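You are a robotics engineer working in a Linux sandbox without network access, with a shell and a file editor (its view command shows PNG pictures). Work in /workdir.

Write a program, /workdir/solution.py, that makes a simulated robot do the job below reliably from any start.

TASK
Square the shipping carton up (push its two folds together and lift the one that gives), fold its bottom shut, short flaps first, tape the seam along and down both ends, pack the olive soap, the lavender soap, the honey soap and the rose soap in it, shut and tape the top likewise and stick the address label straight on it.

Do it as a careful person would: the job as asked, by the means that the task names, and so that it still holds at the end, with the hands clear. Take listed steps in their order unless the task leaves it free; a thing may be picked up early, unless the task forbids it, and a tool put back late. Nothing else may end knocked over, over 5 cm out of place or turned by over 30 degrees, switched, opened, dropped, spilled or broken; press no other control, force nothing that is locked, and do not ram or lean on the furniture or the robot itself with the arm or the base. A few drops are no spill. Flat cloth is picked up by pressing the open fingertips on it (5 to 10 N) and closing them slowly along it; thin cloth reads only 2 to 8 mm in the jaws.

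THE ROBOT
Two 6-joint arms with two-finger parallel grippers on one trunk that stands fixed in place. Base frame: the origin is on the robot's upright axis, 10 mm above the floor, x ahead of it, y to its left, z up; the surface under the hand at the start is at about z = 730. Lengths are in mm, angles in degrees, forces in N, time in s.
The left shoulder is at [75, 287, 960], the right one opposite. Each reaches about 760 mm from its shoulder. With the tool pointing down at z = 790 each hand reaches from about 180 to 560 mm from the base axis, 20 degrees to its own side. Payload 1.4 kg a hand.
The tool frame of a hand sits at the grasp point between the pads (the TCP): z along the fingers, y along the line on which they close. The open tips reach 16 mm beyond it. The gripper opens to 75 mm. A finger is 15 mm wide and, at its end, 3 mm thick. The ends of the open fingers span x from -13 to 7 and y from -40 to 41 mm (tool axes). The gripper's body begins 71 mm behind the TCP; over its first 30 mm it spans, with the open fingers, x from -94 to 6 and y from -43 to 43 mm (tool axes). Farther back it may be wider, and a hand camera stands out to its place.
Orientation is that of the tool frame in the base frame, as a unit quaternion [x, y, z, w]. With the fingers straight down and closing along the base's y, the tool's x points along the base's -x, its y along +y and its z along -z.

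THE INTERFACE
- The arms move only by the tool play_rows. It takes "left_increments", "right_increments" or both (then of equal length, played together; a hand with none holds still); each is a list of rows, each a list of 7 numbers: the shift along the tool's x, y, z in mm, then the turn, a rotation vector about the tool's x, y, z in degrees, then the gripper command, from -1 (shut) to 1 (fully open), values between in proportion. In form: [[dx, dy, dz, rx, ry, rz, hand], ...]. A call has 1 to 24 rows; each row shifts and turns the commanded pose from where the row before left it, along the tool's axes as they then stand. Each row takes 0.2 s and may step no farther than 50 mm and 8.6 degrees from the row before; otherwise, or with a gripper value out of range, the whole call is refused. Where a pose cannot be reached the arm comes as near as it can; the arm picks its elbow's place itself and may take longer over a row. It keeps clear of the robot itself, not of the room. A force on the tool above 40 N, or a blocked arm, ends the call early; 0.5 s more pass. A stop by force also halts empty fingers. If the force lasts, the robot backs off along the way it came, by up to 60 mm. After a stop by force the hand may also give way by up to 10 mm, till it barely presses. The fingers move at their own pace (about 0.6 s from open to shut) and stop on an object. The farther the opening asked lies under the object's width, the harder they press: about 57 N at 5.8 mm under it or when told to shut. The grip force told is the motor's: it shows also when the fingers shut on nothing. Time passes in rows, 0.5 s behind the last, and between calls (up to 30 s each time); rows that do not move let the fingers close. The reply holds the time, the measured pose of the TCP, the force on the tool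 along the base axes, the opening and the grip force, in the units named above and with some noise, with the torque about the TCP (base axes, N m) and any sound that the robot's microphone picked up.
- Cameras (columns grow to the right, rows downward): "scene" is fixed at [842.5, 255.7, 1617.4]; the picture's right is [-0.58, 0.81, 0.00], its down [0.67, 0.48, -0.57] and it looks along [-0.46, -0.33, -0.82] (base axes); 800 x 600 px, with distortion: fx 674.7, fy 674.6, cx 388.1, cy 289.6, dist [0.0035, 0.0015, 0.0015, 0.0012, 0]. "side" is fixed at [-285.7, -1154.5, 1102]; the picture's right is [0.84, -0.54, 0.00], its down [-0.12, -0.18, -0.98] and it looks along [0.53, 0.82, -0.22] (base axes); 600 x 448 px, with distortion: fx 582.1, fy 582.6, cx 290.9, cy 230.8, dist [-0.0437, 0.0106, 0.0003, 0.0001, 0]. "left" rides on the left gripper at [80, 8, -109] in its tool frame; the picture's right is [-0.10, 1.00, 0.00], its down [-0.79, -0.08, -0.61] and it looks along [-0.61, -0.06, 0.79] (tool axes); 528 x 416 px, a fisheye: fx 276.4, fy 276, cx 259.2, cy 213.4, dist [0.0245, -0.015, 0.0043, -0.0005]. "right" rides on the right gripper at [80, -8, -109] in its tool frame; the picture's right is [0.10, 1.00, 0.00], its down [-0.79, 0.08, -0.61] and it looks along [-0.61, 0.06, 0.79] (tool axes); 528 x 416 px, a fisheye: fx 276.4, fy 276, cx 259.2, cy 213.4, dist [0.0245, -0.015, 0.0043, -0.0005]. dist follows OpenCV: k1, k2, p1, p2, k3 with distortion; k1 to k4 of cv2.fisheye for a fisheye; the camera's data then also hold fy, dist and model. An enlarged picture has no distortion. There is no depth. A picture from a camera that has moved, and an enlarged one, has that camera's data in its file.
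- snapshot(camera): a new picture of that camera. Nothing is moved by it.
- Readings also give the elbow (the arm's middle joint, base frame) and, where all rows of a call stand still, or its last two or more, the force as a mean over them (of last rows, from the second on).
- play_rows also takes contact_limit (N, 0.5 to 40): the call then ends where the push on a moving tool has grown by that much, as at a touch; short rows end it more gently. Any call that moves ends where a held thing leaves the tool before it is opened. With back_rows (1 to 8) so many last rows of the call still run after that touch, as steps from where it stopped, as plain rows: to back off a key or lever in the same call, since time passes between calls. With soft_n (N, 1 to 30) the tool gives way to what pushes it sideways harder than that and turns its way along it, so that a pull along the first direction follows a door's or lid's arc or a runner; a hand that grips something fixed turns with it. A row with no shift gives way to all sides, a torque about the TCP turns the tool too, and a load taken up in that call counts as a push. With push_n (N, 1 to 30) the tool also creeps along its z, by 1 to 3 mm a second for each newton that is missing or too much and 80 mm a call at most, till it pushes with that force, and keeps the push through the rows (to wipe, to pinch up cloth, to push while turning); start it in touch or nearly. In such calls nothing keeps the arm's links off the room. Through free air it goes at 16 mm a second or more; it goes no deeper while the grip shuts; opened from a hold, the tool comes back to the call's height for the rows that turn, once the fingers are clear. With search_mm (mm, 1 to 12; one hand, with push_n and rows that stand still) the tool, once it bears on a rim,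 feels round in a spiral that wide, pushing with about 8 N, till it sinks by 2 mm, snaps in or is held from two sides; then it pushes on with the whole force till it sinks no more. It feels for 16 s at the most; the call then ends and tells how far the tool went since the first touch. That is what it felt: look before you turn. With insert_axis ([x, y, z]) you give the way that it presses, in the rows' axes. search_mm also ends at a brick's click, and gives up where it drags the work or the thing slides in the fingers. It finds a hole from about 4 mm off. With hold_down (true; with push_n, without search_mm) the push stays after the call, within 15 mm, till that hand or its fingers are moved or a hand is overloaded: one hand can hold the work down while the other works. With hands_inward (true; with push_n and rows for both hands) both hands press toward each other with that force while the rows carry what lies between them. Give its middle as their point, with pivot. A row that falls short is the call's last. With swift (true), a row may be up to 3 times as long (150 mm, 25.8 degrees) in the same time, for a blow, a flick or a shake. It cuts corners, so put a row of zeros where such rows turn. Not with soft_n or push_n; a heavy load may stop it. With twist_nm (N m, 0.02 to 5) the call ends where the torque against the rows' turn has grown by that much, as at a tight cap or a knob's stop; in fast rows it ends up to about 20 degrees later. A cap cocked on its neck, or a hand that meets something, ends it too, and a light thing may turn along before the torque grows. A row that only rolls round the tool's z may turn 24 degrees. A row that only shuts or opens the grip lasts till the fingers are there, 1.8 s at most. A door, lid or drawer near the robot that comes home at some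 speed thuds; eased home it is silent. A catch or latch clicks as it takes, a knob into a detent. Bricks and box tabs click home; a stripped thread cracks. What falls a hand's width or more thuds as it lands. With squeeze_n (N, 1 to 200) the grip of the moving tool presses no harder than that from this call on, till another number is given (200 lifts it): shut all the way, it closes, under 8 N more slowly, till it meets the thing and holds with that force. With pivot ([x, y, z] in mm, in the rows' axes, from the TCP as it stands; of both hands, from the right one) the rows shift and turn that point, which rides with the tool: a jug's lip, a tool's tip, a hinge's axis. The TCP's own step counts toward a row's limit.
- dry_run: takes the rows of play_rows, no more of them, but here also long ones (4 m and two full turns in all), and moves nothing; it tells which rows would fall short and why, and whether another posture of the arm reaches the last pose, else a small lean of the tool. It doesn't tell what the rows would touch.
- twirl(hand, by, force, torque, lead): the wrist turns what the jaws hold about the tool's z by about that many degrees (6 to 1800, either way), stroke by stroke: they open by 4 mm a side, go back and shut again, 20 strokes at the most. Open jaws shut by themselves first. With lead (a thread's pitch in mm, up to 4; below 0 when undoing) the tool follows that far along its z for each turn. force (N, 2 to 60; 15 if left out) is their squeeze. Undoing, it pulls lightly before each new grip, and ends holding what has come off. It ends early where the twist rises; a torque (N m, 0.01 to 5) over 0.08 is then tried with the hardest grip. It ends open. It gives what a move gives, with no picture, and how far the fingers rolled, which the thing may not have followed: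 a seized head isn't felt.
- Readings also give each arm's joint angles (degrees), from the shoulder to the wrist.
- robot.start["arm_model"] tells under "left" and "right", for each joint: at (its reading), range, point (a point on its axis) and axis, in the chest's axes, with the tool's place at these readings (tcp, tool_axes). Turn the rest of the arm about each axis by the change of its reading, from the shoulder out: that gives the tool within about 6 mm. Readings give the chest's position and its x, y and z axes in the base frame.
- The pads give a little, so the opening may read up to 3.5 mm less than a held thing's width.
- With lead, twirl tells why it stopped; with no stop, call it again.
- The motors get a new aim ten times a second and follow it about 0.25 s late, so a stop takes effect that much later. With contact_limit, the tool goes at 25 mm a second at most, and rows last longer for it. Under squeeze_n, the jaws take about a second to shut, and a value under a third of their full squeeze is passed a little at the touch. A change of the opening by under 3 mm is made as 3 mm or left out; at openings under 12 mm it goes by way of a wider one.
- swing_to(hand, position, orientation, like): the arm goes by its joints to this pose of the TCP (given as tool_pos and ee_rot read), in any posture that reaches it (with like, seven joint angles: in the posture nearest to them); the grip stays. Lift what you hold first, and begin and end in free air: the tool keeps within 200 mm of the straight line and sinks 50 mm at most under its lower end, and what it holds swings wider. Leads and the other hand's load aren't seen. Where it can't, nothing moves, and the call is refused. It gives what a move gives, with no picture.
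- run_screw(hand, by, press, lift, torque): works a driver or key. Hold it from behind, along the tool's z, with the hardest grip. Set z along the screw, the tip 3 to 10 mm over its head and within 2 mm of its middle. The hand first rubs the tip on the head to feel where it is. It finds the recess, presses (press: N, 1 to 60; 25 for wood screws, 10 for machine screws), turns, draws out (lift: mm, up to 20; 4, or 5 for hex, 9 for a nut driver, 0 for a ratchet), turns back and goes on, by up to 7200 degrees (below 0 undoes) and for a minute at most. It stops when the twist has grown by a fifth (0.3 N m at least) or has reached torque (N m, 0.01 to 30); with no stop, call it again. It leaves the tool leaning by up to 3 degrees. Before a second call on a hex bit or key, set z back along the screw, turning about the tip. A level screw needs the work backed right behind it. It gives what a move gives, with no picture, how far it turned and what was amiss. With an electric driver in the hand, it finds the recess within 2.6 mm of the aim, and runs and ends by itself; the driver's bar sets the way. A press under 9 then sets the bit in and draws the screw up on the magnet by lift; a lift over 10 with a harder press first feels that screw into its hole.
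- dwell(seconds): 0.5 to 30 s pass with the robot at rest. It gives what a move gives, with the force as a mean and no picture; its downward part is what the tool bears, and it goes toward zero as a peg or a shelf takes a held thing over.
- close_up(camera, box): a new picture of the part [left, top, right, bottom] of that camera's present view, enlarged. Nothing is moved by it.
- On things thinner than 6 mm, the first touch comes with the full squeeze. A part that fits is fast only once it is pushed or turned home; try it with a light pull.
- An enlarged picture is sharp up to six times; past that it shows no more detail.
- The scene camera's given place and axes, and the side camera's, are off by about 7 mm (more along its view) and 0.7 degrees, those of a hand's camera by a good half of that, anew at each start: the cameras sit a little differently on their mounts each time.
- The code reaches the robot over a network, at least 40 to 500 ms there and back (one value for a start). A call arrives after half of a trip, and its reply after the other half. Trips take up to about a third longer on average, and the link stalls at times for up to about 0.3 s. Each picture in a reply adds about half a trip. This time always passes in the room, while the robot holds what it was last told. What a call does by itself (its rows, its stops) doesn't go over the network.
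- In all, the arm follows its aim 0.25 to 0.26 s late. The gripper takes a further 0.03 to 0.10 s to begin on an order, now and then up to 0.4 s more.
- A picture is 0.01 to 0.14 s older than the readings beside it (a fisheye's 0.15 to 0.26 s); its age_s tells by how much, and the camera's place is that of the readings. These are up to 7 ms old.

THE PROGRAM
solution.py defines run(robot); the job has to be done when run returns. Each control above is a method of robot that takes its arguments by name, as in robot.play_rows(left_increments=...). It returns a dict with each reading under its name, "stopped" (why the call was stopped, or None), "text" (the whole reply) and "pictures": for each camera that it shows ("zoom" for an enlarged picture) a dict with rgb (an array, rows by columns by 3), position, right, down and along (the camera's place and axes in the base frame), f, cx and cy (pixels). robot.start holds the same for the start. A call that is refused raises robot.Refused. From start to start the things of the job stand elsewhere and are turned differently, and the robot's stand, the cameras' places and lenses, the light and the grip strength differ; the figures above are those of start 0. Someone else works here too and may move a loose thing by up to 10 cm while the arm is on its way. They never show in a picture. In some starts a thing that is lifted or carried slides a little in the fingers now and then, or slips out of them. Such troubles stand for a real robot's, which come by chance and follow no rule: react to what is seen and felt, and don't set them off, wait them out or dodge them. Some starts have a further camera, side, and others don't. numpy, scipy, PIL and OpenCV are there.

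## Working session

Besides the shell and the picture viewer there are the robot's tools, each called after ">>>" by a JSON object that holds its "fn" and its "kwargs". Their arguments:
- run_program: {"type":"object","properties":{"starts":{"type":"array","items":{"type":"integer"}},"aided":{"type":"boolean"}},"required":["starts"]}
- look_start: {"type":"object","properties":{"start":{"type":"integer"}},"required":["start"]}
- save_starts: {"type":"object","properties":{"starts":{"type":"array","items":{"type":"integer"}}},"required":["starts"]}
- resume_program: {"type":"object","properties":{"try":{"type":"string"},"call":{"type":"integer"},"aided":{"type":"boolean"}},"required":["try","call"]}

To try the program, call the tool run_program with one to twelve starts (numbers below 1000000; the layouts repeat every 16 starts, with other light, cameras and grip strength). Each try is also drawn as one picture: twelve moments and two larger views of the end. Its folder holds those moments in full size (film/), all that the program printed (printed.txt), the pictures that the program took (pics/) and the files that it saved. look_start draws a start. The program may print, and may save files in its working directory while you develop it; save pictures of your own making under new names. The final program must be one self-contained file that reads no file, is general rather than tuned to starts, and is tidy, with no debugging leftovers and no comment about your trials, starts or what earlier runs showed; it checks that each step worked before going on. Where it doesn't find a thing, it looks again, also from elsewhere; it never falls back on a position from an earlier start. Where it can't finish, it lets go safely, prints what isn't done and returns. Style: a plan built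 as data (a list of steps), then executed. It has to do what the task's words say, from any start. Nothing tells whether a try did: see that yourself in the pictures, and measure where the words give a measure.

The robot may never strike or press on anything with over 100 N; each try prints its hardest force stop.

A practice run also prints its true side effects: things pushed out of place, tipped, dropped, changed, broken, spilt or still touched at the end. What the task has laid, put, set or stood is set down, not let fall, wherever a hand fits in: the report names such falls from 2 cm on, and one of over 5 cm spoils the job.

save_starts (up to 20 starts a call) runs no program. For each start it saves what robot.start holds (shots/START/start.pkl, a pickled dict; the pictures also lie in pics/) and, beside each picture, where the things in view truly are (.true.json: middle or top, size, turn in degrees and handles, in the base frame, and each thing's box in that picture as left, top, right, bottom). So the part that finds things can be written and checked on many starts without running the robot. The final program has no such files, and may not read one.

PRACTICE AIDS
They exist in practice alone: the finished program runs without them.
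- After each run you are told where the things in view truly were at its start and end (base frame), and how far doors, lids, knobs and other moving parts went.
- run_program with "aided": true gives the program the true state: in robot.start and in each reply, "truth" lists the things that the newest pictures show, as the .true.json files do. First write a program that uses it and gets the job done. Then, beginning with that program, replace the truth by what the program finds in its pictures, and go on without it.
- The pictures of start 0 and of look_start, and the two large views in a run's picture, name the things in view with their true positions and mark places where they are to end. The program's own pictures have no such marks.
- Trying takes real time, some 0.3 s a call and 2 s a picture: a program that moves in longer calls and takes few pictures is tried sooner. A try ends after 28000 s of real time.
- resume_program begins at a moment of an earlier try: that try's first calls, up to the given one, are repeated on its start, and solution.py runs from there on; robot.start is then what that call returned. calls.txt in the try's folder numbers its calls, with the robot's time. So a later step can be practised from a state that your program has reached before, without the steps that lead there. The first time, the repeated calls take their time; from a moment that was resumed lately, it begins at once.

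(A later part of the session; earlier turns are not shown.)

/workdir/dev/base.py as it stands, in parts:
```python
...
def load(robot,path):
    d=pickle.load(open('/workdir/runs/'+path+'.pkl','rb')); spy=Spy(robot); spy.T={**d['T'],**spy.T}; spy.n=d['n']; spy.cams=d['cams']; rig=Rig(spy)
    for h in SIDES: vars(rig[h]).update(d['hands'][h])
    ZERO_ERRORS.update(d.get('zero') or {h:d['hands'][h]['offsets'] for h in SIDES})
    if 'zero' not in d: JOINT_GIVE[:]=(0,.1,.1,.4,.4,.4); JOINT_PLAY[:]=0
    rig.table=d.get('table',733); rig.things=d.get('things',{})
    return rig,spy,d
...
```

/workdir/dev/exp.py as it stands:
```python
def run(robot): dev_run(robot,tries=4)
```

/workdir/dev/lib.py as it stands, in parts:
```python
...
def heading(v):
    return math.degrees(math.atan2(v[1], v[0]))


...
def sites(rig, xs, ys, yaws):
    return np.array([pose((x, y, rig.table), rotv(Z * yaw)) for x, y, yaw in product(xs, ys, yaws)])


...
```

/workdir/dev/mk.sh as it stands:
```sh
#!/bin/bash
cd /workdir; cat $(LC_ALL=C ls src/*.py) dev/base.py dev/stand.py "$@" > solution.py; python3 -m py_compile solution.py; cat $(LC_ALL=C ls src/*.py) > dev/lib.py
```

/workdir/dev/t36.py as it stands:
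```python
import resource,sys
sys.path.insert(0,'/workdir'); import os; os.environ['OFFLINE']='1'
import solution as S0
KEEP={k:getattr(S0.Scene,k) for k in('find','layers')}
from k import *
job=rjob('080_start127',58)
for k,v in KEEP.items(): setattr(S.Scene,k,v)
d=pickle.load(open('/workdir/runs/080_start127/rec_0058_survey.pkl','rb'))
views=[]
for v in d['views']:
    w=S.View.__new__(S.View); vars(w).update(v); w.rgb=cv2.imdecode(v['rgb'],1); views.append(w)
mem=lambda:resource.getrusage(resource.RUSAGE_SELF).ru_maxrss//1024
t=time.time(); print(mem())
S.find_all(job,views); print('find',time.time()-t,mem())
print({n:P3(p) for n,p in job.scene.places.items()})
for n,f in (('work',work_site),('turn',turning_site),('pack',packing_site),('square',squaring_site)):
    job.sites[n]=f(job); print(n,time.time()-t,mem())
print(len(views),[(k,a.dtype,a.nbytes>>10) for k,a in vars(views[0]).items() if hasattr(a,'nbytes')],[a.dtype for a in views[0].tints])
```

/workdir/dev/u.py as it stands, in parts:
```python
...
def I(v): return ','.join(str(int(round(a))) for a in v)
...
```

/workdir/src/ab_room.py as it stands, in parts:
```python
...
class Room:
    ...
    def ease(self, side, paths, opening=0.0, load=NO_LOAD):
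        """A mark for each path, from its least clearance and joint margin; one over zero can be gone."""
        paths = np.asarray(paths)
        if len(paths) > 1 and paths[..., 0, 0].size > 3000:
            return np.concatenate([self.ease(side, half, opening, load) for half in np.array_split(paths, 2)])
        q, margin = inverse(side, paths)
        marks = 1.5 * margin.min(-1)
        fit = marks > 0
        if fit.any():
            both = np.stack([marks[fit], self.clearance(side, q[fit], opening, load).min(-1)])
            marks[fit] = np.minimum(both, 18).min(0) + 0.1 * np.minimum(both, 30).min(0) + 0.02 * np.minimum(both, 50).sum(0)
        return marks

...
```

```bash
cd /workdir; cat src/g_tape.py; cat src/h_turn.py; cd dev; cat >> t36.py <<'E'
import tracemalloc
del views
tracemalloc.start()
for n,f in (('work',work_site),('turn',turning_site),('pack',packing_site),('square',squaring_site)):
    tracemalloc.reset_peak(); job.sites[n]=f(job); print(n,tracemalloc.get_traced_memory()[1]>>20)
E
python3 t36.py | tail -8
```

```text
# ---------------------------------------------------------------- taping

OVER, BESIDE = 12, 126  # where the roller's middle is as it touches the carton's top or its end
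DOWN_END = (12, 20, 28)  # how far below the top the tape is looked for
STROKE = ((BESIDE + 25, -55, -15), (BESIDE, -12, -15), (104, OVER, 5), (10, OVER, 15), (-40, OVER, 35), (-90, OVER, 52),
          (-BESIDE, 0, 55), (-BESIDE, -55, 55), (-BESIDE - 40, -55, 15))  # the roller's x and z, the gun's pitch
BRACES = list(product((-85, -70, -55, -40), (35, 45, 55, 65), range(-75, 1, 15), range(0, 360, 30)))  # x, tilt, way, roll
BRACE_POSES = np.array([touching(vec(x, 58, 0), rotv(Z * way) @ rotv(Y * -tilt) @ down(roll)) for x, tilt, way, roll in BRACES])


def gun_at(top, stops):
    """The gun with its roller over the seam, set to be drawn toward -x; at pitch 0 its handle is upright."""
    return np.expand_dims(top, -3) @ np.array([touching(vec(x, 0, z), rotv(Y * -pitch) @ axes(-Y, X), ROLLER)
                                               for x, z, pitch in stops])


def stroke_marks(rig, tops, without=()):
    """How easily cartons with these tops are taped."""
    guns, room = gun_at(tops, STROKE), Room(rig.table, rig.solids("carton", "gun", *without))
    clear = (distance(carried(guns, GUN_BALLS[:, :3]), room.solids) - GUN_BALLS[:, 3]).min((1, 2))
    return np.minimum(room.ease("right", guns @ GUN_GRASP, 22), clear)


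def brace_way(rig, top, without=()):
    """The left hand's way onto the carton's corner, beside the gun as it goes down the end."""
    ending = gun_at(top, STROKE[3:-1])
    taping = sweep("right", [*ending, *gun_at(top, [(-BESIDE - 9, -10, 55), STROKE[-1]])] @ GUN_GRASP, 22, margin=8)
    guns = [solid for gun in ending for solid in moved(GUN, gun)]
    room = Room(rig.table, rig.solids("carton", *without) + guns, taping, -20 * Z)
    braces = top @ BRACE_POSES
    low = (FINGERS[:, :3] @ braces[:, 2, :3].T).min(0) - 16 * braces[:, 2, 2]
    braces[:, 2, 3] -= low
    return room.choose("left", np.stack([shift(0, 0, 40) @ braces, braces], 1), "the carton's corner",
                       dislike=vec(*(tilt / 10 - x / 10 for x, tilt, *_ in BRACES)) + 50 * (low < -6))


def rehearse_tape(rig, box, rim, without=()):
    top = box @ shift(0, 0, rim + 4)
    check(stroke_marks(rig, top[None], without)[0] > (1 if without else -6), "there is no room to draw the tape gun along")
    brace_way(rig, top, without)


def tape(job):
    """Lay tape up one end, along the seam and down the other end, and cut it; the left hand keeps the carton shut."""
    rig, left, right = job.rig, job.rig["left"], job.rig["right"]
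    if job.taped == job.rim:
        with suppress(Trouble):
            return check_tape(job)
    shove_box(job, job.sites["work"], lambda: rehearse_tape(rig, job.box, job.rim))
    take_gun(job)
    top = job.box @ shift(0, 0, job.rim + 4)
    along = top[:3, 0]

    def draw(stops, force=(0, 0, 0), speed=50):
        rig.move({"right": gun_at(top, stops) @ inv(right.held)}, speed=speed,
                 push={"right": (vec(*force), apply(right.held, ROLLER))})
        log_roller(job, top, stops)

    brace = brace_way(rig, top)
    hold = [top @ touching(vec(-80, 0, up), rotv(Y * -40) @ axes(-Z, Y)) for up in (60, 30, 0)]
    left.opening = 64
    rig.travel("left", hold[0])
    rig.move({"left": hold[1:2 + (job.taped == job.rim)]}, speed=50)
    force = 0
    for most in (14, 22, 22):
        force = min(most, force + 29 - left.force[2])
        rig.move({"left": hold[2]}, speed=40, push={"left": (-force * Z, TIP)})
    log('   hold', round(force), I(left.force))
    job.note_box(flaps=(90, 90, 90, 90))
    rig.travel("right", gun_at(top, STROKE)[0] @ inv(right.held))
    see_held_gun(job)
    draw([(BESIDE, -55, -15)])
    draw([(BESIDE, -55, -15), (BESIDE, -12, -15)], -4 * along, 40)
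    draw([(BESIDE - 3, -10, -15), (BESIDE - 5, 4, -10), (110, 10, 0)])
    draw([(104, OVER, 5), (10, OVER, 15)], -6 * Z)
    job.taped = job.rim
    rig.ease_off("left")
    rig.move({"left": pose(-40 * along) @ hold[0]})
    left.opening = 0
    rig.travel("left", brace[0])
    rig.move({"left": brace[1]}, speed=50)
    rig.move({"left": brace[1]}, push={"left": (-20 * Z, TIP)})
    log('   brace', I(apply(inv(top) @ brace[1], TIP)), I(apply(inv(top) @ left.pose, TIP)), I(left.force @ top[:3, :3]))
    draw([(-40, OVER, 35), (-90, OVER, 52), (-102, OVER, 53)], -6 * Z)
    draw([(-112, OVER, 54), (-BESIDE - 6, 6, 55), (-BESIDE - 9, -16, 55)])
    draw([(-BESIDE, -16, 55), (-BESIDE, -55, 55)], 4 * along, 40)
    log('   brace', I(apply(inv(top) @ left.pose, TIP)), I(left.force @ top[:3, :3]))
    draw([(-BESIDE, -55, 30)], 2 * along)
    draw([(-BESIDE - 40, -55, 15)])
    rig.ease_off("left")
    rig.move({"left": brace[0]})
    job.free("left")
    draw([(-BESIDE - 40, 40, 15)], speed=120)
    put_gun_down(job)
    check_tape(job)


def taped_share(views, face, along):
    """The share of a line on one of the carton's faces that some view shows more orange than the card on both sides."""
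    points, more = apply(face, grid(along, (-50, -8, 8, 50), 0)), np.full(len(along), -np.inf)
    for view in views:
        orange = view.sample(points, cv2.blur(view.tints[0] + view.tints[1], (3, 3)))
        clear = view.sample(points, view.clear).min(1) > 0.9
        more = np.maximum(more, np.where(clear, orange[:, 1:3].min(1) - orange[:, ::3].mean(1), -np.inf))
    if len(views) and more.min() < 0.2: log('  orange', I(100 * more[np.isfinite(more)]))
    return np.sum(more > 0.1) / max(np.isfinite(more).sum(), 1)


def shows_tape(job, views, sides, face, along, **sight):
    """Whether tape lies along a line. Glare takes its colour away, so it is also looked at from elsewhere."""
    while len(views) < 4 and taped_share(views, face, along) < 0.85:
        views.append(job.watch(sides, apply(face, [(along[0], -50, 0), (along[-1], 50, 0)]), earlier=views, **sight))
        record(job, 'tape', views[-1:], end=face)
    return taped_share(views, face, along) > 0.6


def end_face(way):
    """One of the carton's ends, from the middle of its shut top: x leads down it and z out of it."""
    return turn(Z, way) @ shift(114, 0, 0) @ turn(Y, 90)


def check_tape(job):
    job.flaps = [90] * 4
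    views = job.see_carton(["right"])
    top = job.box @ shift(0, 0, job.rim + 4)
    check(shows_tape(job, views, SIDES, top, range(-100, 101, 20)), "the tape does not cover the seam")
    for side, way in (("right", 0), ("left", 180)):
        end = top @ end_face(way)
        check(shows_tape(job, [], [side], end, DOWN_END, steep=35, far=260, toward=end[:3, 2]), "the tape does not go down an end")


# ---------------------------------------------------------------- turning the carton over

END_TIPS = {side: pose(114 * out) @ fingertips(out, 8) for side, out in zip(SIDES, (-X, X))}
AXLE = vec(0, -50, 108)  # held here between two fingertips, the carton swings round by its own weight
ROLL = np.array([shift(0, y, 108 * cs(a) + 129 * sn(a) + clear) @ turn(X, -a) @ pose(-AXLE) for a, y, clear in
                 ((0, -50, 0), (25, -58, 5), (50, -68, 14), (63, -31, 8), (76, 5, 5), (90, 40, 2))])
ROLL_STOPS = np.array([pose(apply(T, AXLE), rotv(X * a)) for T, a in zip(ROLL, (22, 0, -22, -22, -22, -22))])
ROLLED = shift(0, 17, 0)
ROLL_ROOM = carried(ROLL, BOX_BODY[::2]).reshape(-1, 3)


def clasp_ways(rig, boxes, stops, without=()):
    """Ways for two fingertips that take the carton by its ends and lead the line between them through some poses."""
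    rooms = [Room(rig.table, rig.solids("carton", *without) + [block(box, (-98, -79, 0), (98, 79, 171))])
             for box in (boxes[0], *boxes, boxes[-1])]
    paths = {}
    for side, out in zip(SIDES, (-X, X)):
        ways = np.array([stops[0] @ pose(24 * out), *stops, stops[-1] @ pose(24 * out)]) @ END_TIPS[side][:, None]
        keep = inverse(side, ways)[1].min(1) > 1
        marks = np.min([room.ease(side, ways[keep, k:k + 1]) for k, room in enumerate(rooms)], axis=0)
        check(marks.max(initial=0) > 6, f"no clear way leads the {side} hand to the carton's end")
        tips = END_TIPS[side][keep]
        paths[side] = ways[keep][(np.where(marks > 6, marks, -99) - 15 * tips[:, :3, 2] @ out - 40 * slipping(tips, out)).argmax()]
    return paths


def clasp(job, boxes, stops):
    rig, paths = job.rig, clasp_ways(job.rig, boxes, stops)
    along = np.array([stops[0], *stops, stops[-1]])[:, :3, 0]
    job.approach(paths, 0)
    for part, force, speed in ((1, 0, 40), (1, 9, 20), (slice(2, -1), 9, 60), (-2, 0, 40), (-1, 0, 80)):
        pushes = {side: (s * force * along[part], TIP) for side, s in zip(SIDES, (1, -1))}
        poses = {side: path[part].copy() for side, path in paths.items()}
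        for side in SIDES:
            poses[side][..., :3, 3] += pushes[side][0] / 3
        rig.move(poses, speed=speed, spin=30, push=pushes)
        if speed == 60: DEV(job, 'clasp', SIDES, stops[-1][:3, 3], 550)


def shove_way(box, target, rim=RIM_BOTTOM_UP):
    boxes = np.array([blend(box, target, s) for s in (0, 0.5, 1)])
    return boxes, boxes @ pose({RIM_BOTTOM_UP: AXLE, RIM_SIDE: (0, 20, 110), RIM_UPRIGHT: (0, 0, 60)}[rim])


def rehearse_turn(job, box, without=()):
    check(distance(apply(box, ROLL_ROOM), job.rig.solids("carton", *without)).min() > 10, "there is no room to roll the carton")
    clasp_ways(job.rig, box @ ROLL, box @ ROLL_STOPS, without)
    stand_way(job, box @ ROLLED, BOX_HALF, without)


def shove_box(job, site, rehearse):
    """Slide the carton to a site, unless a rehearsal goes through where it stands."""
    for _ in range(3):
        with suppress(Trouble):
            return rehearse()
        clasp(job, *shove_way(job.box, site, job.rim))
        job.box = site
        job.see_carton()
    raise Trouble("the carton does not follow the hands")


def see_stance(job):
    """Tell by the tape on its end which way up the carton is."""
    job.see_carton()
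    for side, out in (("right", 1), ("left", -1))[::1 - 2 * (job.attempt % 2)]:
        with suppress(Trouble):
            points = apply(job.box, [(114 * out, y, z) for y in (-50, 50) for z in (25, 145)])
            view = job.watch([side], points, 35, 300, toward=out * job.box[:3, 0])
            shares = {rim: taped_share([view], job.box @ bottom @ end_face(90 - 90 * out), DOWN_END) for rim, bottom in
                      ((RIM_BOTTOM_UP, shift(0, 0, 171)), (RIM_SIDE, shift(0, 85, 79) @ turn(X, -90)), (RIM_UPRIGHT, turn(X, 180)))}
            record(job, 'stance', [view])
            if max(shares.values()) > 0.6:
                job.rim = max(shares, key=lambda rim: (shares[rim], rim == job.rim))
                return job.note_box(flaps=[90 * (job.rim == RIM_BOTTOM_UP)] * 4)
    raise Trouble("it is not to be seen which way up the carton is")


def roll_box(job):
    """Roll the carton onto its side, its opening toward the robot."""
    if job.rim != RIM_BOTTOM_UP:
        return
    shove_box(job, job.sites["turn"], lambda: rehearse_turn(job, job.box))
    clasp(job, job.box @ ROLL, job.box @ ROLL_STOPS)
    job.box, job.rim, job.shear = job.box @ ROLLED, RIM_SIDE, 90
    see_stance(job)
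    check(job.rim != RIM_BOTTOM_UP, "the carton has not rolled")


def right_box(job):
    """Stand the carton on its shut bottom."""
    if job.rim == RIM_SIDE:
        site = job.sites["turn"] @ ROLLED
        with suppress(Trouble):
            shove_box(job, site, lambda: check(vec(*apart(job.box, site)) @ (1, 2) < 40 / (1 + job.attempt), "it lies amiss"))
        job.box, job.rim = lift_flap(job, job.box, BOX_HALF), RIM_UPRIGHT
        see_stance(job)
    check(job.rim == RIM_UPRIGHT, "the carton has not come upright")
  site shut 450,-180 -52 d 2
work 165
  site turn 410,-190 -78 d 2
turn 50
  site pack 365,-80 -146 d 3
pack 86
  site square 425,-100 -80 d 8
square 39
```

```bash
cd /workdir; sed -i 's/paths\[..., 0, 0\].size > 3000/paths[..., 0, 0].size > 700/' src/ab_room.py; dev/mk.sh dev/exp.py; cd dev; python3 t36.py | tail -18|cut -c1-100; cd ..; for s in 114 126; do echo == $s; sed -n '/^#23/,$p' runs/080_start$s/log.txt | cut -c1-170; done
```

```text
{'walls': '240,383,-3', 'leaflet': '811,-380,-8', 'carton': '374,-286,-12', 'gun': '429,-612,25', 'l
  site shut 450,-180 -52 d 2
work 22.762413024902344 335
  site turn 410,-190 -78 d 2
turn 24.499587059020996 335
  site pack 365,-80 -146 d 3
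pack 26.5630784034729 340
  site square 425,-100 -80 d 8
square 30.3007972240448 340
28 [('rgb', dtype('uint8'), 643), ('place', dtype('float64'), 0), ('focal', dtype('float64'), 0), ('
  site shut 450,-180 -52 d 2
work 45
  site turn 410,-190 -78 d 2
turn 50
  site pack 365,-80 -146 d 3
pack 86
  site square 425,-100 -80 d 8
square 39
== 114
#23 [569] 1122s tape the top
  [573] gun r d -22,-132,-48 q 64/9
  slide r 569,-485,775 0,0,38 at -14,0,30 tilt 54
  [578] gun r d -15,-9,7 q 57/8
TROUBLE [578] the gun has been moved @tape>take_gun>slide_gun>confirm
  [585] carton r 477,-164,-52 d 2,2,0 a 88,66,88,52 true 89,50,88,53 sh 90/88 q 89/3
  [591] gun r d 15,5,18 q 73/9
TROUBLE [591] no hand can move the tape gun @tape>take_gun>slide_gun
  [598] carton r 476,-165,-53 d 1,-1,-1 a 88,68,88,60 true 89,50,88,53 sh 90/88 q 90/3
  [604] gun r d 0,-1,0 q 72/6
TROUBLE [604] no hand can move the tape gun @tape>take_gun>slide_gun
  [611] carton r 477,-164,-53 d 0,1,0 a 88,68,88,60 true 89,50,88,53 sh 90/88 q 90/3
  [617] gun r d 0,-1,0 q 72/5
TROUBLE [617] no hand can move the tape gun @tape>take_gun>slide_gun
GAVE UP
== 126
```

```bash
cd /workdir; sed -n '/^#11/,$p' runs/080_start126/log.txt | cut -c1-170; sed -n '/^#11/,/^#12/p' runs/080_start114/log.txt | cut -c1-170;  cd dev; cat > t37.py <<'E'
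from u import *
import sys
run=sys.argv[1]
for p in sorted(glob.glob(f'../runs/{run}/rec_*gun.pkl')):
    d=pickle.load(open(p,'rb')); t=d['T'].get('red tape gun')
    P=d['place']
    print(p[-12:-8],'got',I(P[:2,3]),round(heading(P[:3,0])),I(100*P[2,:3]),'true',t and (I(t['handles'][0]),t['yaw'],t.get('tilt'),I(t['centre'])))
E
python3 t37.py 080_start114; python3 t37.py 080_start126
```

```text
#11 [276] 574s tape the bottom
  [280] gun r d -1,0,0 q 94/1
  slide r 239,-565,777 0,0,0 at 220,-33,19 tilt 6
  [285] gun r d 2,-5,3 q 37/0
[287] slide |r 363,-597,771 e-1,0,2 0d F0,0,1 M-5,-16,4 w24.3
[289] slid |r 361,-605,770 e3,3,2 2d F3,-1,3 M12,12,-14 w24.1
  [295] gun r d 26,70,-17 q 85/1
  slide r 239,-565,777 0,0,0 at 220,-33,19 tilt 6
  [299] gun r d 21,96,-49 q 39/0
TROUBLE [299] the gun has been moved @tape>take_gun>slide_gun>confirm
  [307] carton r 407,-153,-55 d -1,2,-1 a 90,54,86,48 true 89,51,89,53 sh 87/88 q 85/4
  [314] gun r d 57,-80,48 q 61/4
  slide r 239,-565,777 0,0,0 at 220,-33,19 tilt 6
[318] slide |r 363,-601,771 e-1,1,2 1d F-1,0,1 M-5,-18,6 w24.3
[320] slid |r 361,-606,770 e3,2,2 1d F-2,2,0 M-3,-9,-17 w24.1
  [330] gun r d 23,62,-16 q 69/3
  slide r 239,-565,777 0,0,0 at 220,-33,43 tilt 6
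[334] slide |r 363,-605,795 e0,2,3 0d F0,0,2 M-25,-12,4 w24.3
[336] slid |r 361,-607,795 e3,1,2 1d F-2,3,0 M-26,-12,-10 w24.1
  [346] gun r d 21,59,-16 q 69/4
  slide r 239,-565,777 0,0,0 at 220,-33,43 tilt 6
[350] slide |r 362,-604,796 e-1,3,3 0d F0,-1,1 M-1,-6,5 w24.3
[352] slid |r 360,-606,796 e2,3,3 2d F-1,2,1 M-16,-13,-12 w24.1
  [362] gun r d 19,53,-15 q 69/4
  slide r 239,-565,777 0,0,0 at 220,-33,19 tilt 15
[366] slide |r 362,-608,773 e0,2,4 1d F0,0,1 M7,-25,8 w24.2
[368] slid |r 361,-608,772 e3,0,3 2d F2,-3,3 M15,20,-15 w24.1
  [378] gun r d 27,63,-18 q 68/4
  slide r 239,-565,777 0,0,0 at 220,-33,19 tilt 6
[382] slide |r 365,-608,772 e0,2,4 0d F0,0,1 M3,-4,8 w24.2
[384] slid |r 362,-607,771 e4,1,3 2d F4,-3,2 M13,15,-14 w24.1
  [394] gun r d 29,65,-18 q 68/3
  slide r 239,-565,777 0,0,0 at 220,-33,19 tilt 6
[398] slide |r 366,-607,773 e0,3,4 0d F1,-1,2 M1,37,0 w24.3
[400] slid |r 363,-607,772 e5,1,3 2d F5,-3,4 M19,21,-17 w24.1
  [410] gun r d 27,63,-17 q 68/3
  slide r 239,-565,777 0,0,0 at 220,-33,19 tilt 6
[414] slide |r 367,-605,772 e0,4,4 0d F-2,1,1 M-1,-22,4 w24.2
[416] slid |r 363,-606,772 e5,3,3 2d F4,-3,5 M23,24,-8 w24.1
  [426] gun r d 32,73,-20 q 67/4
  slide r 239,-565,777 0,0,0 at 220,-33,19 tilt 6
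[430] slide |r 366,-606,773 e1,3,5 1d F-1,0,0 M-1,-24,5 w24.2
[432] slid |r 362,-607,773 e4,2,4 2d F4,-3,4 M9,12,-10 w24.1
  [442] gun r d 36,78,-22 q 67/4
  slide r 239,-565,777 0,0,0 at 220,-33,19 tilt 6
[446] slide |r 367,-605,775 e0,4,6 0d F1,0,2 M5,39,3 w24.3
[448] slid |r 363,-607,774 e5,1,5 2d F4,-5,1 M20,20,-12 w24.1
TROUBLE [451] the tape gun does not come within reach @tape
  [458] carton r 405,-151,-55 d -3,-1,0 a 90,66,86,48 true 89,51,89,53 sh 87/88 q 84/3
  [465] gun r d 32,70,-20 q 63/3
  slide r 239,-565,777 0,0,0 at 220,-33,19 tilt 6
[469] slide |r 367,-606,774 e1,4,5 0d F0,0,1 M10,36,0 w24.3
[471] slid |r 364,-607,773 e6,2,5 2d F4,-4,4 M25,21,-11 w24.1
  [481] gun r d 32,70,-19 q 68/3
  slide r 239,-565,777 0,0,0 at 220,-33,19 tilt 6
[485] slide |r 369,-605,775 e1,4,6 1d F1,0,2 M8,33,1 w24.3
[487] slid |r 365,-607,774 e7,2,5 2d F1,0,3 M-2,1,-17 w24.1
  [497] gun r d 32,66,-18 q 68/3
  slide r 239,-565,777 0,0,0 at 220,-33,19 tilt 6
[501] slide |r 371,-605,775 e1,3,6 0d F0,1,1 M-3,33,-2 w24.3
[503] slid |r 366,-606,774 e8,2,5 2d F5,-3,3 M21,14,-9 w24.1
  [513] gun r d 29,64,-17 q 68/3
  slide r 239,-565,777 0,0,0 at 220,-33,19 tilt 6
[517] slide |r 370,-604,775 e2,4,6 1d F1,0,2 M6,29,3 w24.3
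[519] slid |r 365,-607,775 e7,2,6 2d F3,-2,5 M-1,5,-12 w24.1
  [529] gun r d 30,63,-17 q 69/3
  slide r 239,-565,777 0,0,0 at 220,-33,19 tilt 6
[533] slide |r 371,-606,774 e2,3,5 0d F-1,1,0 M-1,-8,4 w24.3
[535] slid |r 364,-606,773 e6,2,4 2d F-1,2,0 M-11,-2,-15 w24.1
  [545] gun r d 25,58,-16 q 69/4
  slide r 239,-565,777 0,0,0 at 220,-33,19 tilt 6
[549] slide |r 369,-603,775 e2,5,6 0d F0,0,0 M12,32,-1 w24.3
[551] slid |r 364,-606,775 e6,3,6 2d F0,1,0 M-11,-6,-15 w24.1
  [561] gun r d 25,57,-15 q 69/4
  slide r 239,-565,777 0,0,0 at 220,-33,19 tilt 6
[565] slide |r 369,-603,776 e2,5,7 0d F0,0,1 M5,29,6 w24.3
[567] slid |r 365,-605,776 e7,4,7 2d F3,-3,3 M25,18,-10 w24.1
  [577] gun r d 26,58,-15 q 69/4
  slide r 239,-565,777 0,0,0 at 220,-33,19 tilt 6
[581] slide |r 370,-601,776 e2,5,7 0d F1,0,2 M2,29,1 w24.3
[583] slid |r 365,-604,776 e7,5,7 2d F5,-2,4 M21,31,-15 w24.1
  [593] gun r d 25,57,-14 q 69/4
  slide r 239,-565,777 0,0,0 at 220,-33,19 tilt 15
[597] slide |r 370,-598,778 e2,6,9 0d F0,0,1 M18,24,4 w24.3
[599] slid |r 363,-604,777 e5,5,8 1d F3,-2,4 M17,29,-16 w24.1
TROUBLE [602] the tape gun does not come within reach @tape
  [609] carton r 405,-150,-55 d -1,1,0 a 90,72,80,34 true 89,51,89,53 sh 87/88 q 83/4
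  [616] gun r d 23,54,-14 q 64/3
  slide r 239,-565,777 0,0,0 at 220,-33,19 tilt 15
[620] slide |r 370,-599,777 e3,6,8 0d F1,0,1 M8,21,-1 w24.3
[622] slid |r 363,-603,776 e5,5,7 1d F4,-2,3 M27,35,-9 w24.1
  [632] gun r d 20,48,-12 q 69/4
  slide r 239,-565,777 0,0,0 at 220,-33,19 tilt 15
[636] slide |r 370,-597,777 e2,6,8 0d F0,-1,2 M8,19,3 w24.3
[638] slid |r 363,-603,776 e5,5,7 1d F-1,3,1 M-24,-14,-12 w24.1
  [648] gun r d 20,48,-12 q 69/4
  slide r 239,-565,777 0,0,0 at 220,-33,19 tilt 15
[652] slide |r 369,-598,776 e2,6,7 0d F-1,1,1 M6,26,4 w24.3
[654] slid |r 363,-602,775 e5,6,6 1d F3,-1,2 M-5,14,-10 w24.1
  [664] gun r d 19,46,-11 q 69/4
  slide r 239,-565,777 0,0,0 at 220,-33,19 tilt 15
[668] slide |r 369,-597,777 e2,7,9 0d F0,0,2 M-11,19,-1 w24.3
[670] slid |r 363,-602,777 e5,7,8 1d F2,0,1 M-4,1,-17 w24.1
  [680] gun r d 18,45,-10 q 69/4
  slide r 239,-565,777 0,0,0 at 220,-33,19 tilt 15
[684] slide |r 369,-594,777 e2,7,8 0d F1,0,2 M2,25,1 w24.3
[686] slid |r 361,-601,777 e3,7,8 1d F2,0,0 M-2,17,-11 w24.1
  [696] gun r d 16,40,-9 q 69/4
  slide r 239,-565,777 0,0,0 at 220,-33,19 tilt 15
[700] slide |r 368,-594,777 e1,8,8 0d F-1,1,0 M7,12,6 w24.3
[702] slid |r 361,-599,776 e4,9,7 2d F2,0,1 M4,23,-17 w24.1
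  [712] gun r d 16,40,-9 q 69/4
  slide r 239,-565,777 0,0,0 at 220,-33,19 tilt 15
[716] slide |r 367,-594,777 e1,9,8 0d F-2,2,1 M-12,6,3 w24.3
[718] slid |r 362,-599,777 e4,9,8 1d F4,-1,2 M-7,19,-16 w24.1
  [728] gun r d 16,41,-10 q 69/4
  slide r 239,-565,777 0,0,0 at 220,-33,19 tilt 15
[732] slide |r 368,-594,777 e2,9,8 0d F0,0,1 M5,24,0 w24.3
[734] slid |r 362,-599,776 e4,9,8 2d F3,-1,1 M-3,21,-13 w24.1
  [744] gun r d 16,41,-10 q 69/4
  slide r 239,-565,777 0,0,0 at 220,-33,19 tilt 15
[748] slide |r 367,-593,777 e1,10,8 1d F-2,2,1 M-15,6,1 w24.3
[750] slid |r 362,-599,777 e4,9,8 1d F4,-1,3 M16,42,-11 w24.1
TROUBLE [753] the tape gun does not come within reach @tape
GAVE UP
#11 [262] 527s tape the bottom
  [266] gun r d 1,-2,1 q 82/0
  slide r 575,-436,775 0,0,48 at 31,0,31 tilt 36
  [271] gun r d 2,3,0 q 63/1
[273] slide |r 552,-538,781 e-2,-2,2 0d F-2,1,0 M8,-10,2 w21.8
[275] slid |r 538,-501,781 e2,-7,3 1d F2,-2,4 M-5,35,-9 w21.8
  [281] gun r d -3,-5,-1 q 96/1
  [285] gun r d -1,-2,0 q 83/1
  [289] held 16,14,9 q 62/0
   hold 21 -2,1,28
  [297] held 14,12,8 q 62/0
  [299] heard: rip
   roller -6,-1,6 at 126,-12,-15
   roller 5,6,7 at 110,10,0
  [302] heard: rip, rip
   roller 9,-2,-2 at 10,12,15
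   brace -85,58,5 -98,54,-14 1,0,25
  [309] heard: rip, rip, rip
   roller 4,-2,-1 at -102,12,53
  [311] heard: rip
   roller 3,2,4 at -135,-16,55
  [312] heard: rip, rip
   roller 4,-2,6 at -126,-55,55
   brace -98,54,-14 1,-1,26
  [314] heard: snap
  [321] heard: thud / stopped in row 7 (right hand): the held thing left the tool
TROUBLE [321] stopped in row 7 (right hand): the held thing left the tool; the commanded pose is now the measured one @tape>put_gun_down>travel>swing>move>play
  [332] carton r 480,-156,-56 d -4,1,0 a 92,90,92,90 true 90,90,90,90 sh 88/88 q 92/1
  [335] carton r 479,-156,-56 d 0,0,0 a 90,90,90,90 true 90,90,90,90 sh 88/88 q 92/1
#12 [344] 693s roll the carton onto its side
0266 got 525,-546 18 0,0,100 true ('523,-538,774', 18.0, 0, '606,-492,774')
0271 got 526,-542 18 0,0,100 true ('523,-538,774', 18.0, 0, '606,-492,774')
0281 got 517,-522 47 0,0,100 true ('521,-524,774', 48.0, 0, '570,-442,774')
0285 got 518,-524 47 0,0,100 true ('521,-524,774', 48.0, 0, '570,-442,774')
0573 got 609,-625 0 0,0,100 true None
0578 got 594,-634 7 0,0,100 true ('611,-619,766', 27.0, 176, '703,-592,773')
0591 got 608,-627 25 7,0,-100 true ('611,-619,766', 27.0, 176, '703,-592,773')
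0604 got 608,-627 25 7,0,-100 true ('611,-619,766', 27.0, 176, '703,-592,773')
0617 got 608,-626 25 7,0,-100 true ('611,-619,766', 27.0, 176, '703,-592,773')
0280 got 170,-489 -20 0,0,100 true ('151,-484,777', -22.0, 0, '244,-503,777')
0285 got 171,-495 -18 0,0,100 true ('151,-484,777', -22.0, 0, '244,-503,777')
0295 got 166,-504 -17 0,0,100 true ('146,-498,777', -19.0, 0, '240,-512,777')
0299 got 215,-419 -66 0,0,100 true ('146,-498,777', -19.0, 0, '240,-512,777')
0314 got 165,-503 -18 0,0,100 true ('146,-498,777', -19.0, 0, '240,-512,777')
0330 got 163,-512 -17 0,0,100 true ('142,-508,777', -17.0, 0, '237,-519,777')
0346 got 161,-515 -16 0,0,100 true ('141,-511,777', -17.0, 0, '235,-522,777')
0362 got 158,-521 -15 0,0,100 true ('139,-518,777', -15.0, 0, '234,-526,777')
0378 got 166,-511 -18 0,0,100 true ('146,-506,777', -19.0, 0, '240,-520,777')
0394 got 168,-509 -18 0,0,100 true ('148,-503,777', -19.0, 0, '242,-518,777')
0410 got 167,-511 -17 0,0,100 true ('147,-506,777', -19.0, 0, '241,-519,777')
0426 got 171,-502 -20 0,0,100 true ('152,-497,777', -21.0, 0, '246,-514,777')
0442 got 175,-496 -22 0,0,100 true ('156,-491,777', -23.0, 0, '249,-511,777')
0465 got 171,-504 -20 0,0,100 true ('151,-500,777', -20.0, 0, '245,-516,777')
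0481 got 172,-505 -19 0,0,100 true ('152,-499,777', -21.0, 0, '246,-516,777')
0497 got 171,-508 -18 0,0,100 true ('151,-503,777', -19.0, 0, '245,-518,777')
0513 got 168,-510 -17 0,0,100 true ('149,-506,777', -18.0, 0, '244,-519,777')
0529 got 169,-511 -17 0,0,100 true ('149,-507,777', -18.0, 0, '243,-519,777')
0545 got 165,-516 -16 0,0,100 true ('145,-513,777', -16.0, 0, '239,-522,777')
0561 got 164,-517 -15 0,0,100 true ('145,-514,777', -16.0, 0, '239,-523,777')
0577 got 165,-516 -15 0,0,100 true ('145,-513,777', -16.0, 0, '240,-522,777')
0593 got 164,-517 -15 0,0,100 true ('145,-513,777', -16.0, 0, '240,-522,777')
0616 got 162,-520 -14 0,0,100 true ('142,-517,777', -15.0, 0, '237,-524,777')
0632 got 159,-526 -12 0,0,100 true ('139,-522,777', -13.0, 0, '234,-527,777')
0648 got 159,-526 -12 0,0,100 true ('138,-523,777', -13.0, 0, '233,-527,777')
0664 got 158,-528 -12 0,0,100 true ('138,-525,777', -12.0, 0, '233,-528,777')
0680 got 157,-529 -10 0,0,100 true ('137,-526,777', -12.0, 0, '232,-529,777')
0696 got 155,-534 -9 0,0,100 true ('135,-531,777', -11.0, 0, '230,-531,777')
0712 got 155,-534 -10 0,0,100 true ('135,-532,777', -10.0, 0, '230,-532,777')
0728 got 155,-532 -10 0,0,100 true ('135,-530,777', -11.0, 0, '230,-531,777')
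0744 got 155,-533 -10 0,0,100 true ('135,-530,777', -10.0, 0, '230,-530,777')
```

```bash
cd /workdir; for D in runs/06[89]_* runs/07[0-8]_* runs/080_*; do awk -v D=$D '/^#/{s=$1; l=$1} /TROUBLE/{ if($0~/left the tool|not in the fingers|slipped/) o=o" "s":"substr($NF,1,50)} END{print substr(D,6),l,o}' $D/log.txt; done
```

```text
068_start64 #20  #20:@fold_short>tow_box>pinch_flap #20:@fold_short>tow_box>pinch_flap #20:@fold_short>tow_box>pinch_flap
068_start65 #27 
068_start67 #27 
068_start68 #11 
068_start69 #11 
068_start70 #13 
068_start71 #27 
068_start72 #27  #2:@make_room>shift_soap>take_soap
068_start73 #11  #11:@tape>take_gun>grip_gun
068_start74 #27 
068_start76 #25 
068_start77 #27 
069_start25  
069_start9  
070_start64 #5 
071_start64 #6 
072_start64 #23 
073_start80 #12  #2:@make_room>shift_soap>carry_soap>leave_soap>travel
073_start82 #25  #25:@stick_label
073_start84 #26  #15:@pack>carry_soap>move>play #25:@stick_label
073_start85 #25  #25:@stick_label
073_start86 #11  #11:@tape>draw>move>play
073_start89 #11  #11:@tape>draw>move>play
073_start91 #11 
073_start92 #25  #18:@pack>carry_soap>move>play #25:@stick_label
073_start94 #11 
073_start95 #11  #11:@tape>travel>swing>move>play
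074_start64 #12 
075_start64 #12 
076_start64 #12 
077_start91 #27 
078_start101 #11  #11:@tape>take_gun>move>play
078_start102 #27 
078_start103 #27 
078_start104 #27  #18:@pack>carry_soap>move>play
078_start106 #27 
078_start109 #13 
078_start110 #11 
078_start111 #27 
078_start96 #27 
078_start97 #27 
078_start98 #12 
078_start99 #11  #2:@make_room>shift_soap>carry_soap>leave_soap>travel
080_start112 #27  #2:@make_room>shift_soap>carry_soap>leave_soap>move>p
080_start114 #23  #2:@make_room>shift_soap>carry_soap>leave_soap>travel #11:@tape>put_gun_down>travel>swing>move>play
080_start115 #27 
080_start116 #24  #16:@pack>carry_soap>move>play
080_start117 #27  #2:@make_room>shift_soap>carry_soap #18:@pack>fetch_soap>shift_soap>carry_soap
080_start119 #27  #2:@make_room>shift_soap>carry_soap>move>play
080_start121 #10 
080_start123 #27 
080_start124 #27 
080_start125 #27 
080_start126 #11 
080_start127 #0 
```

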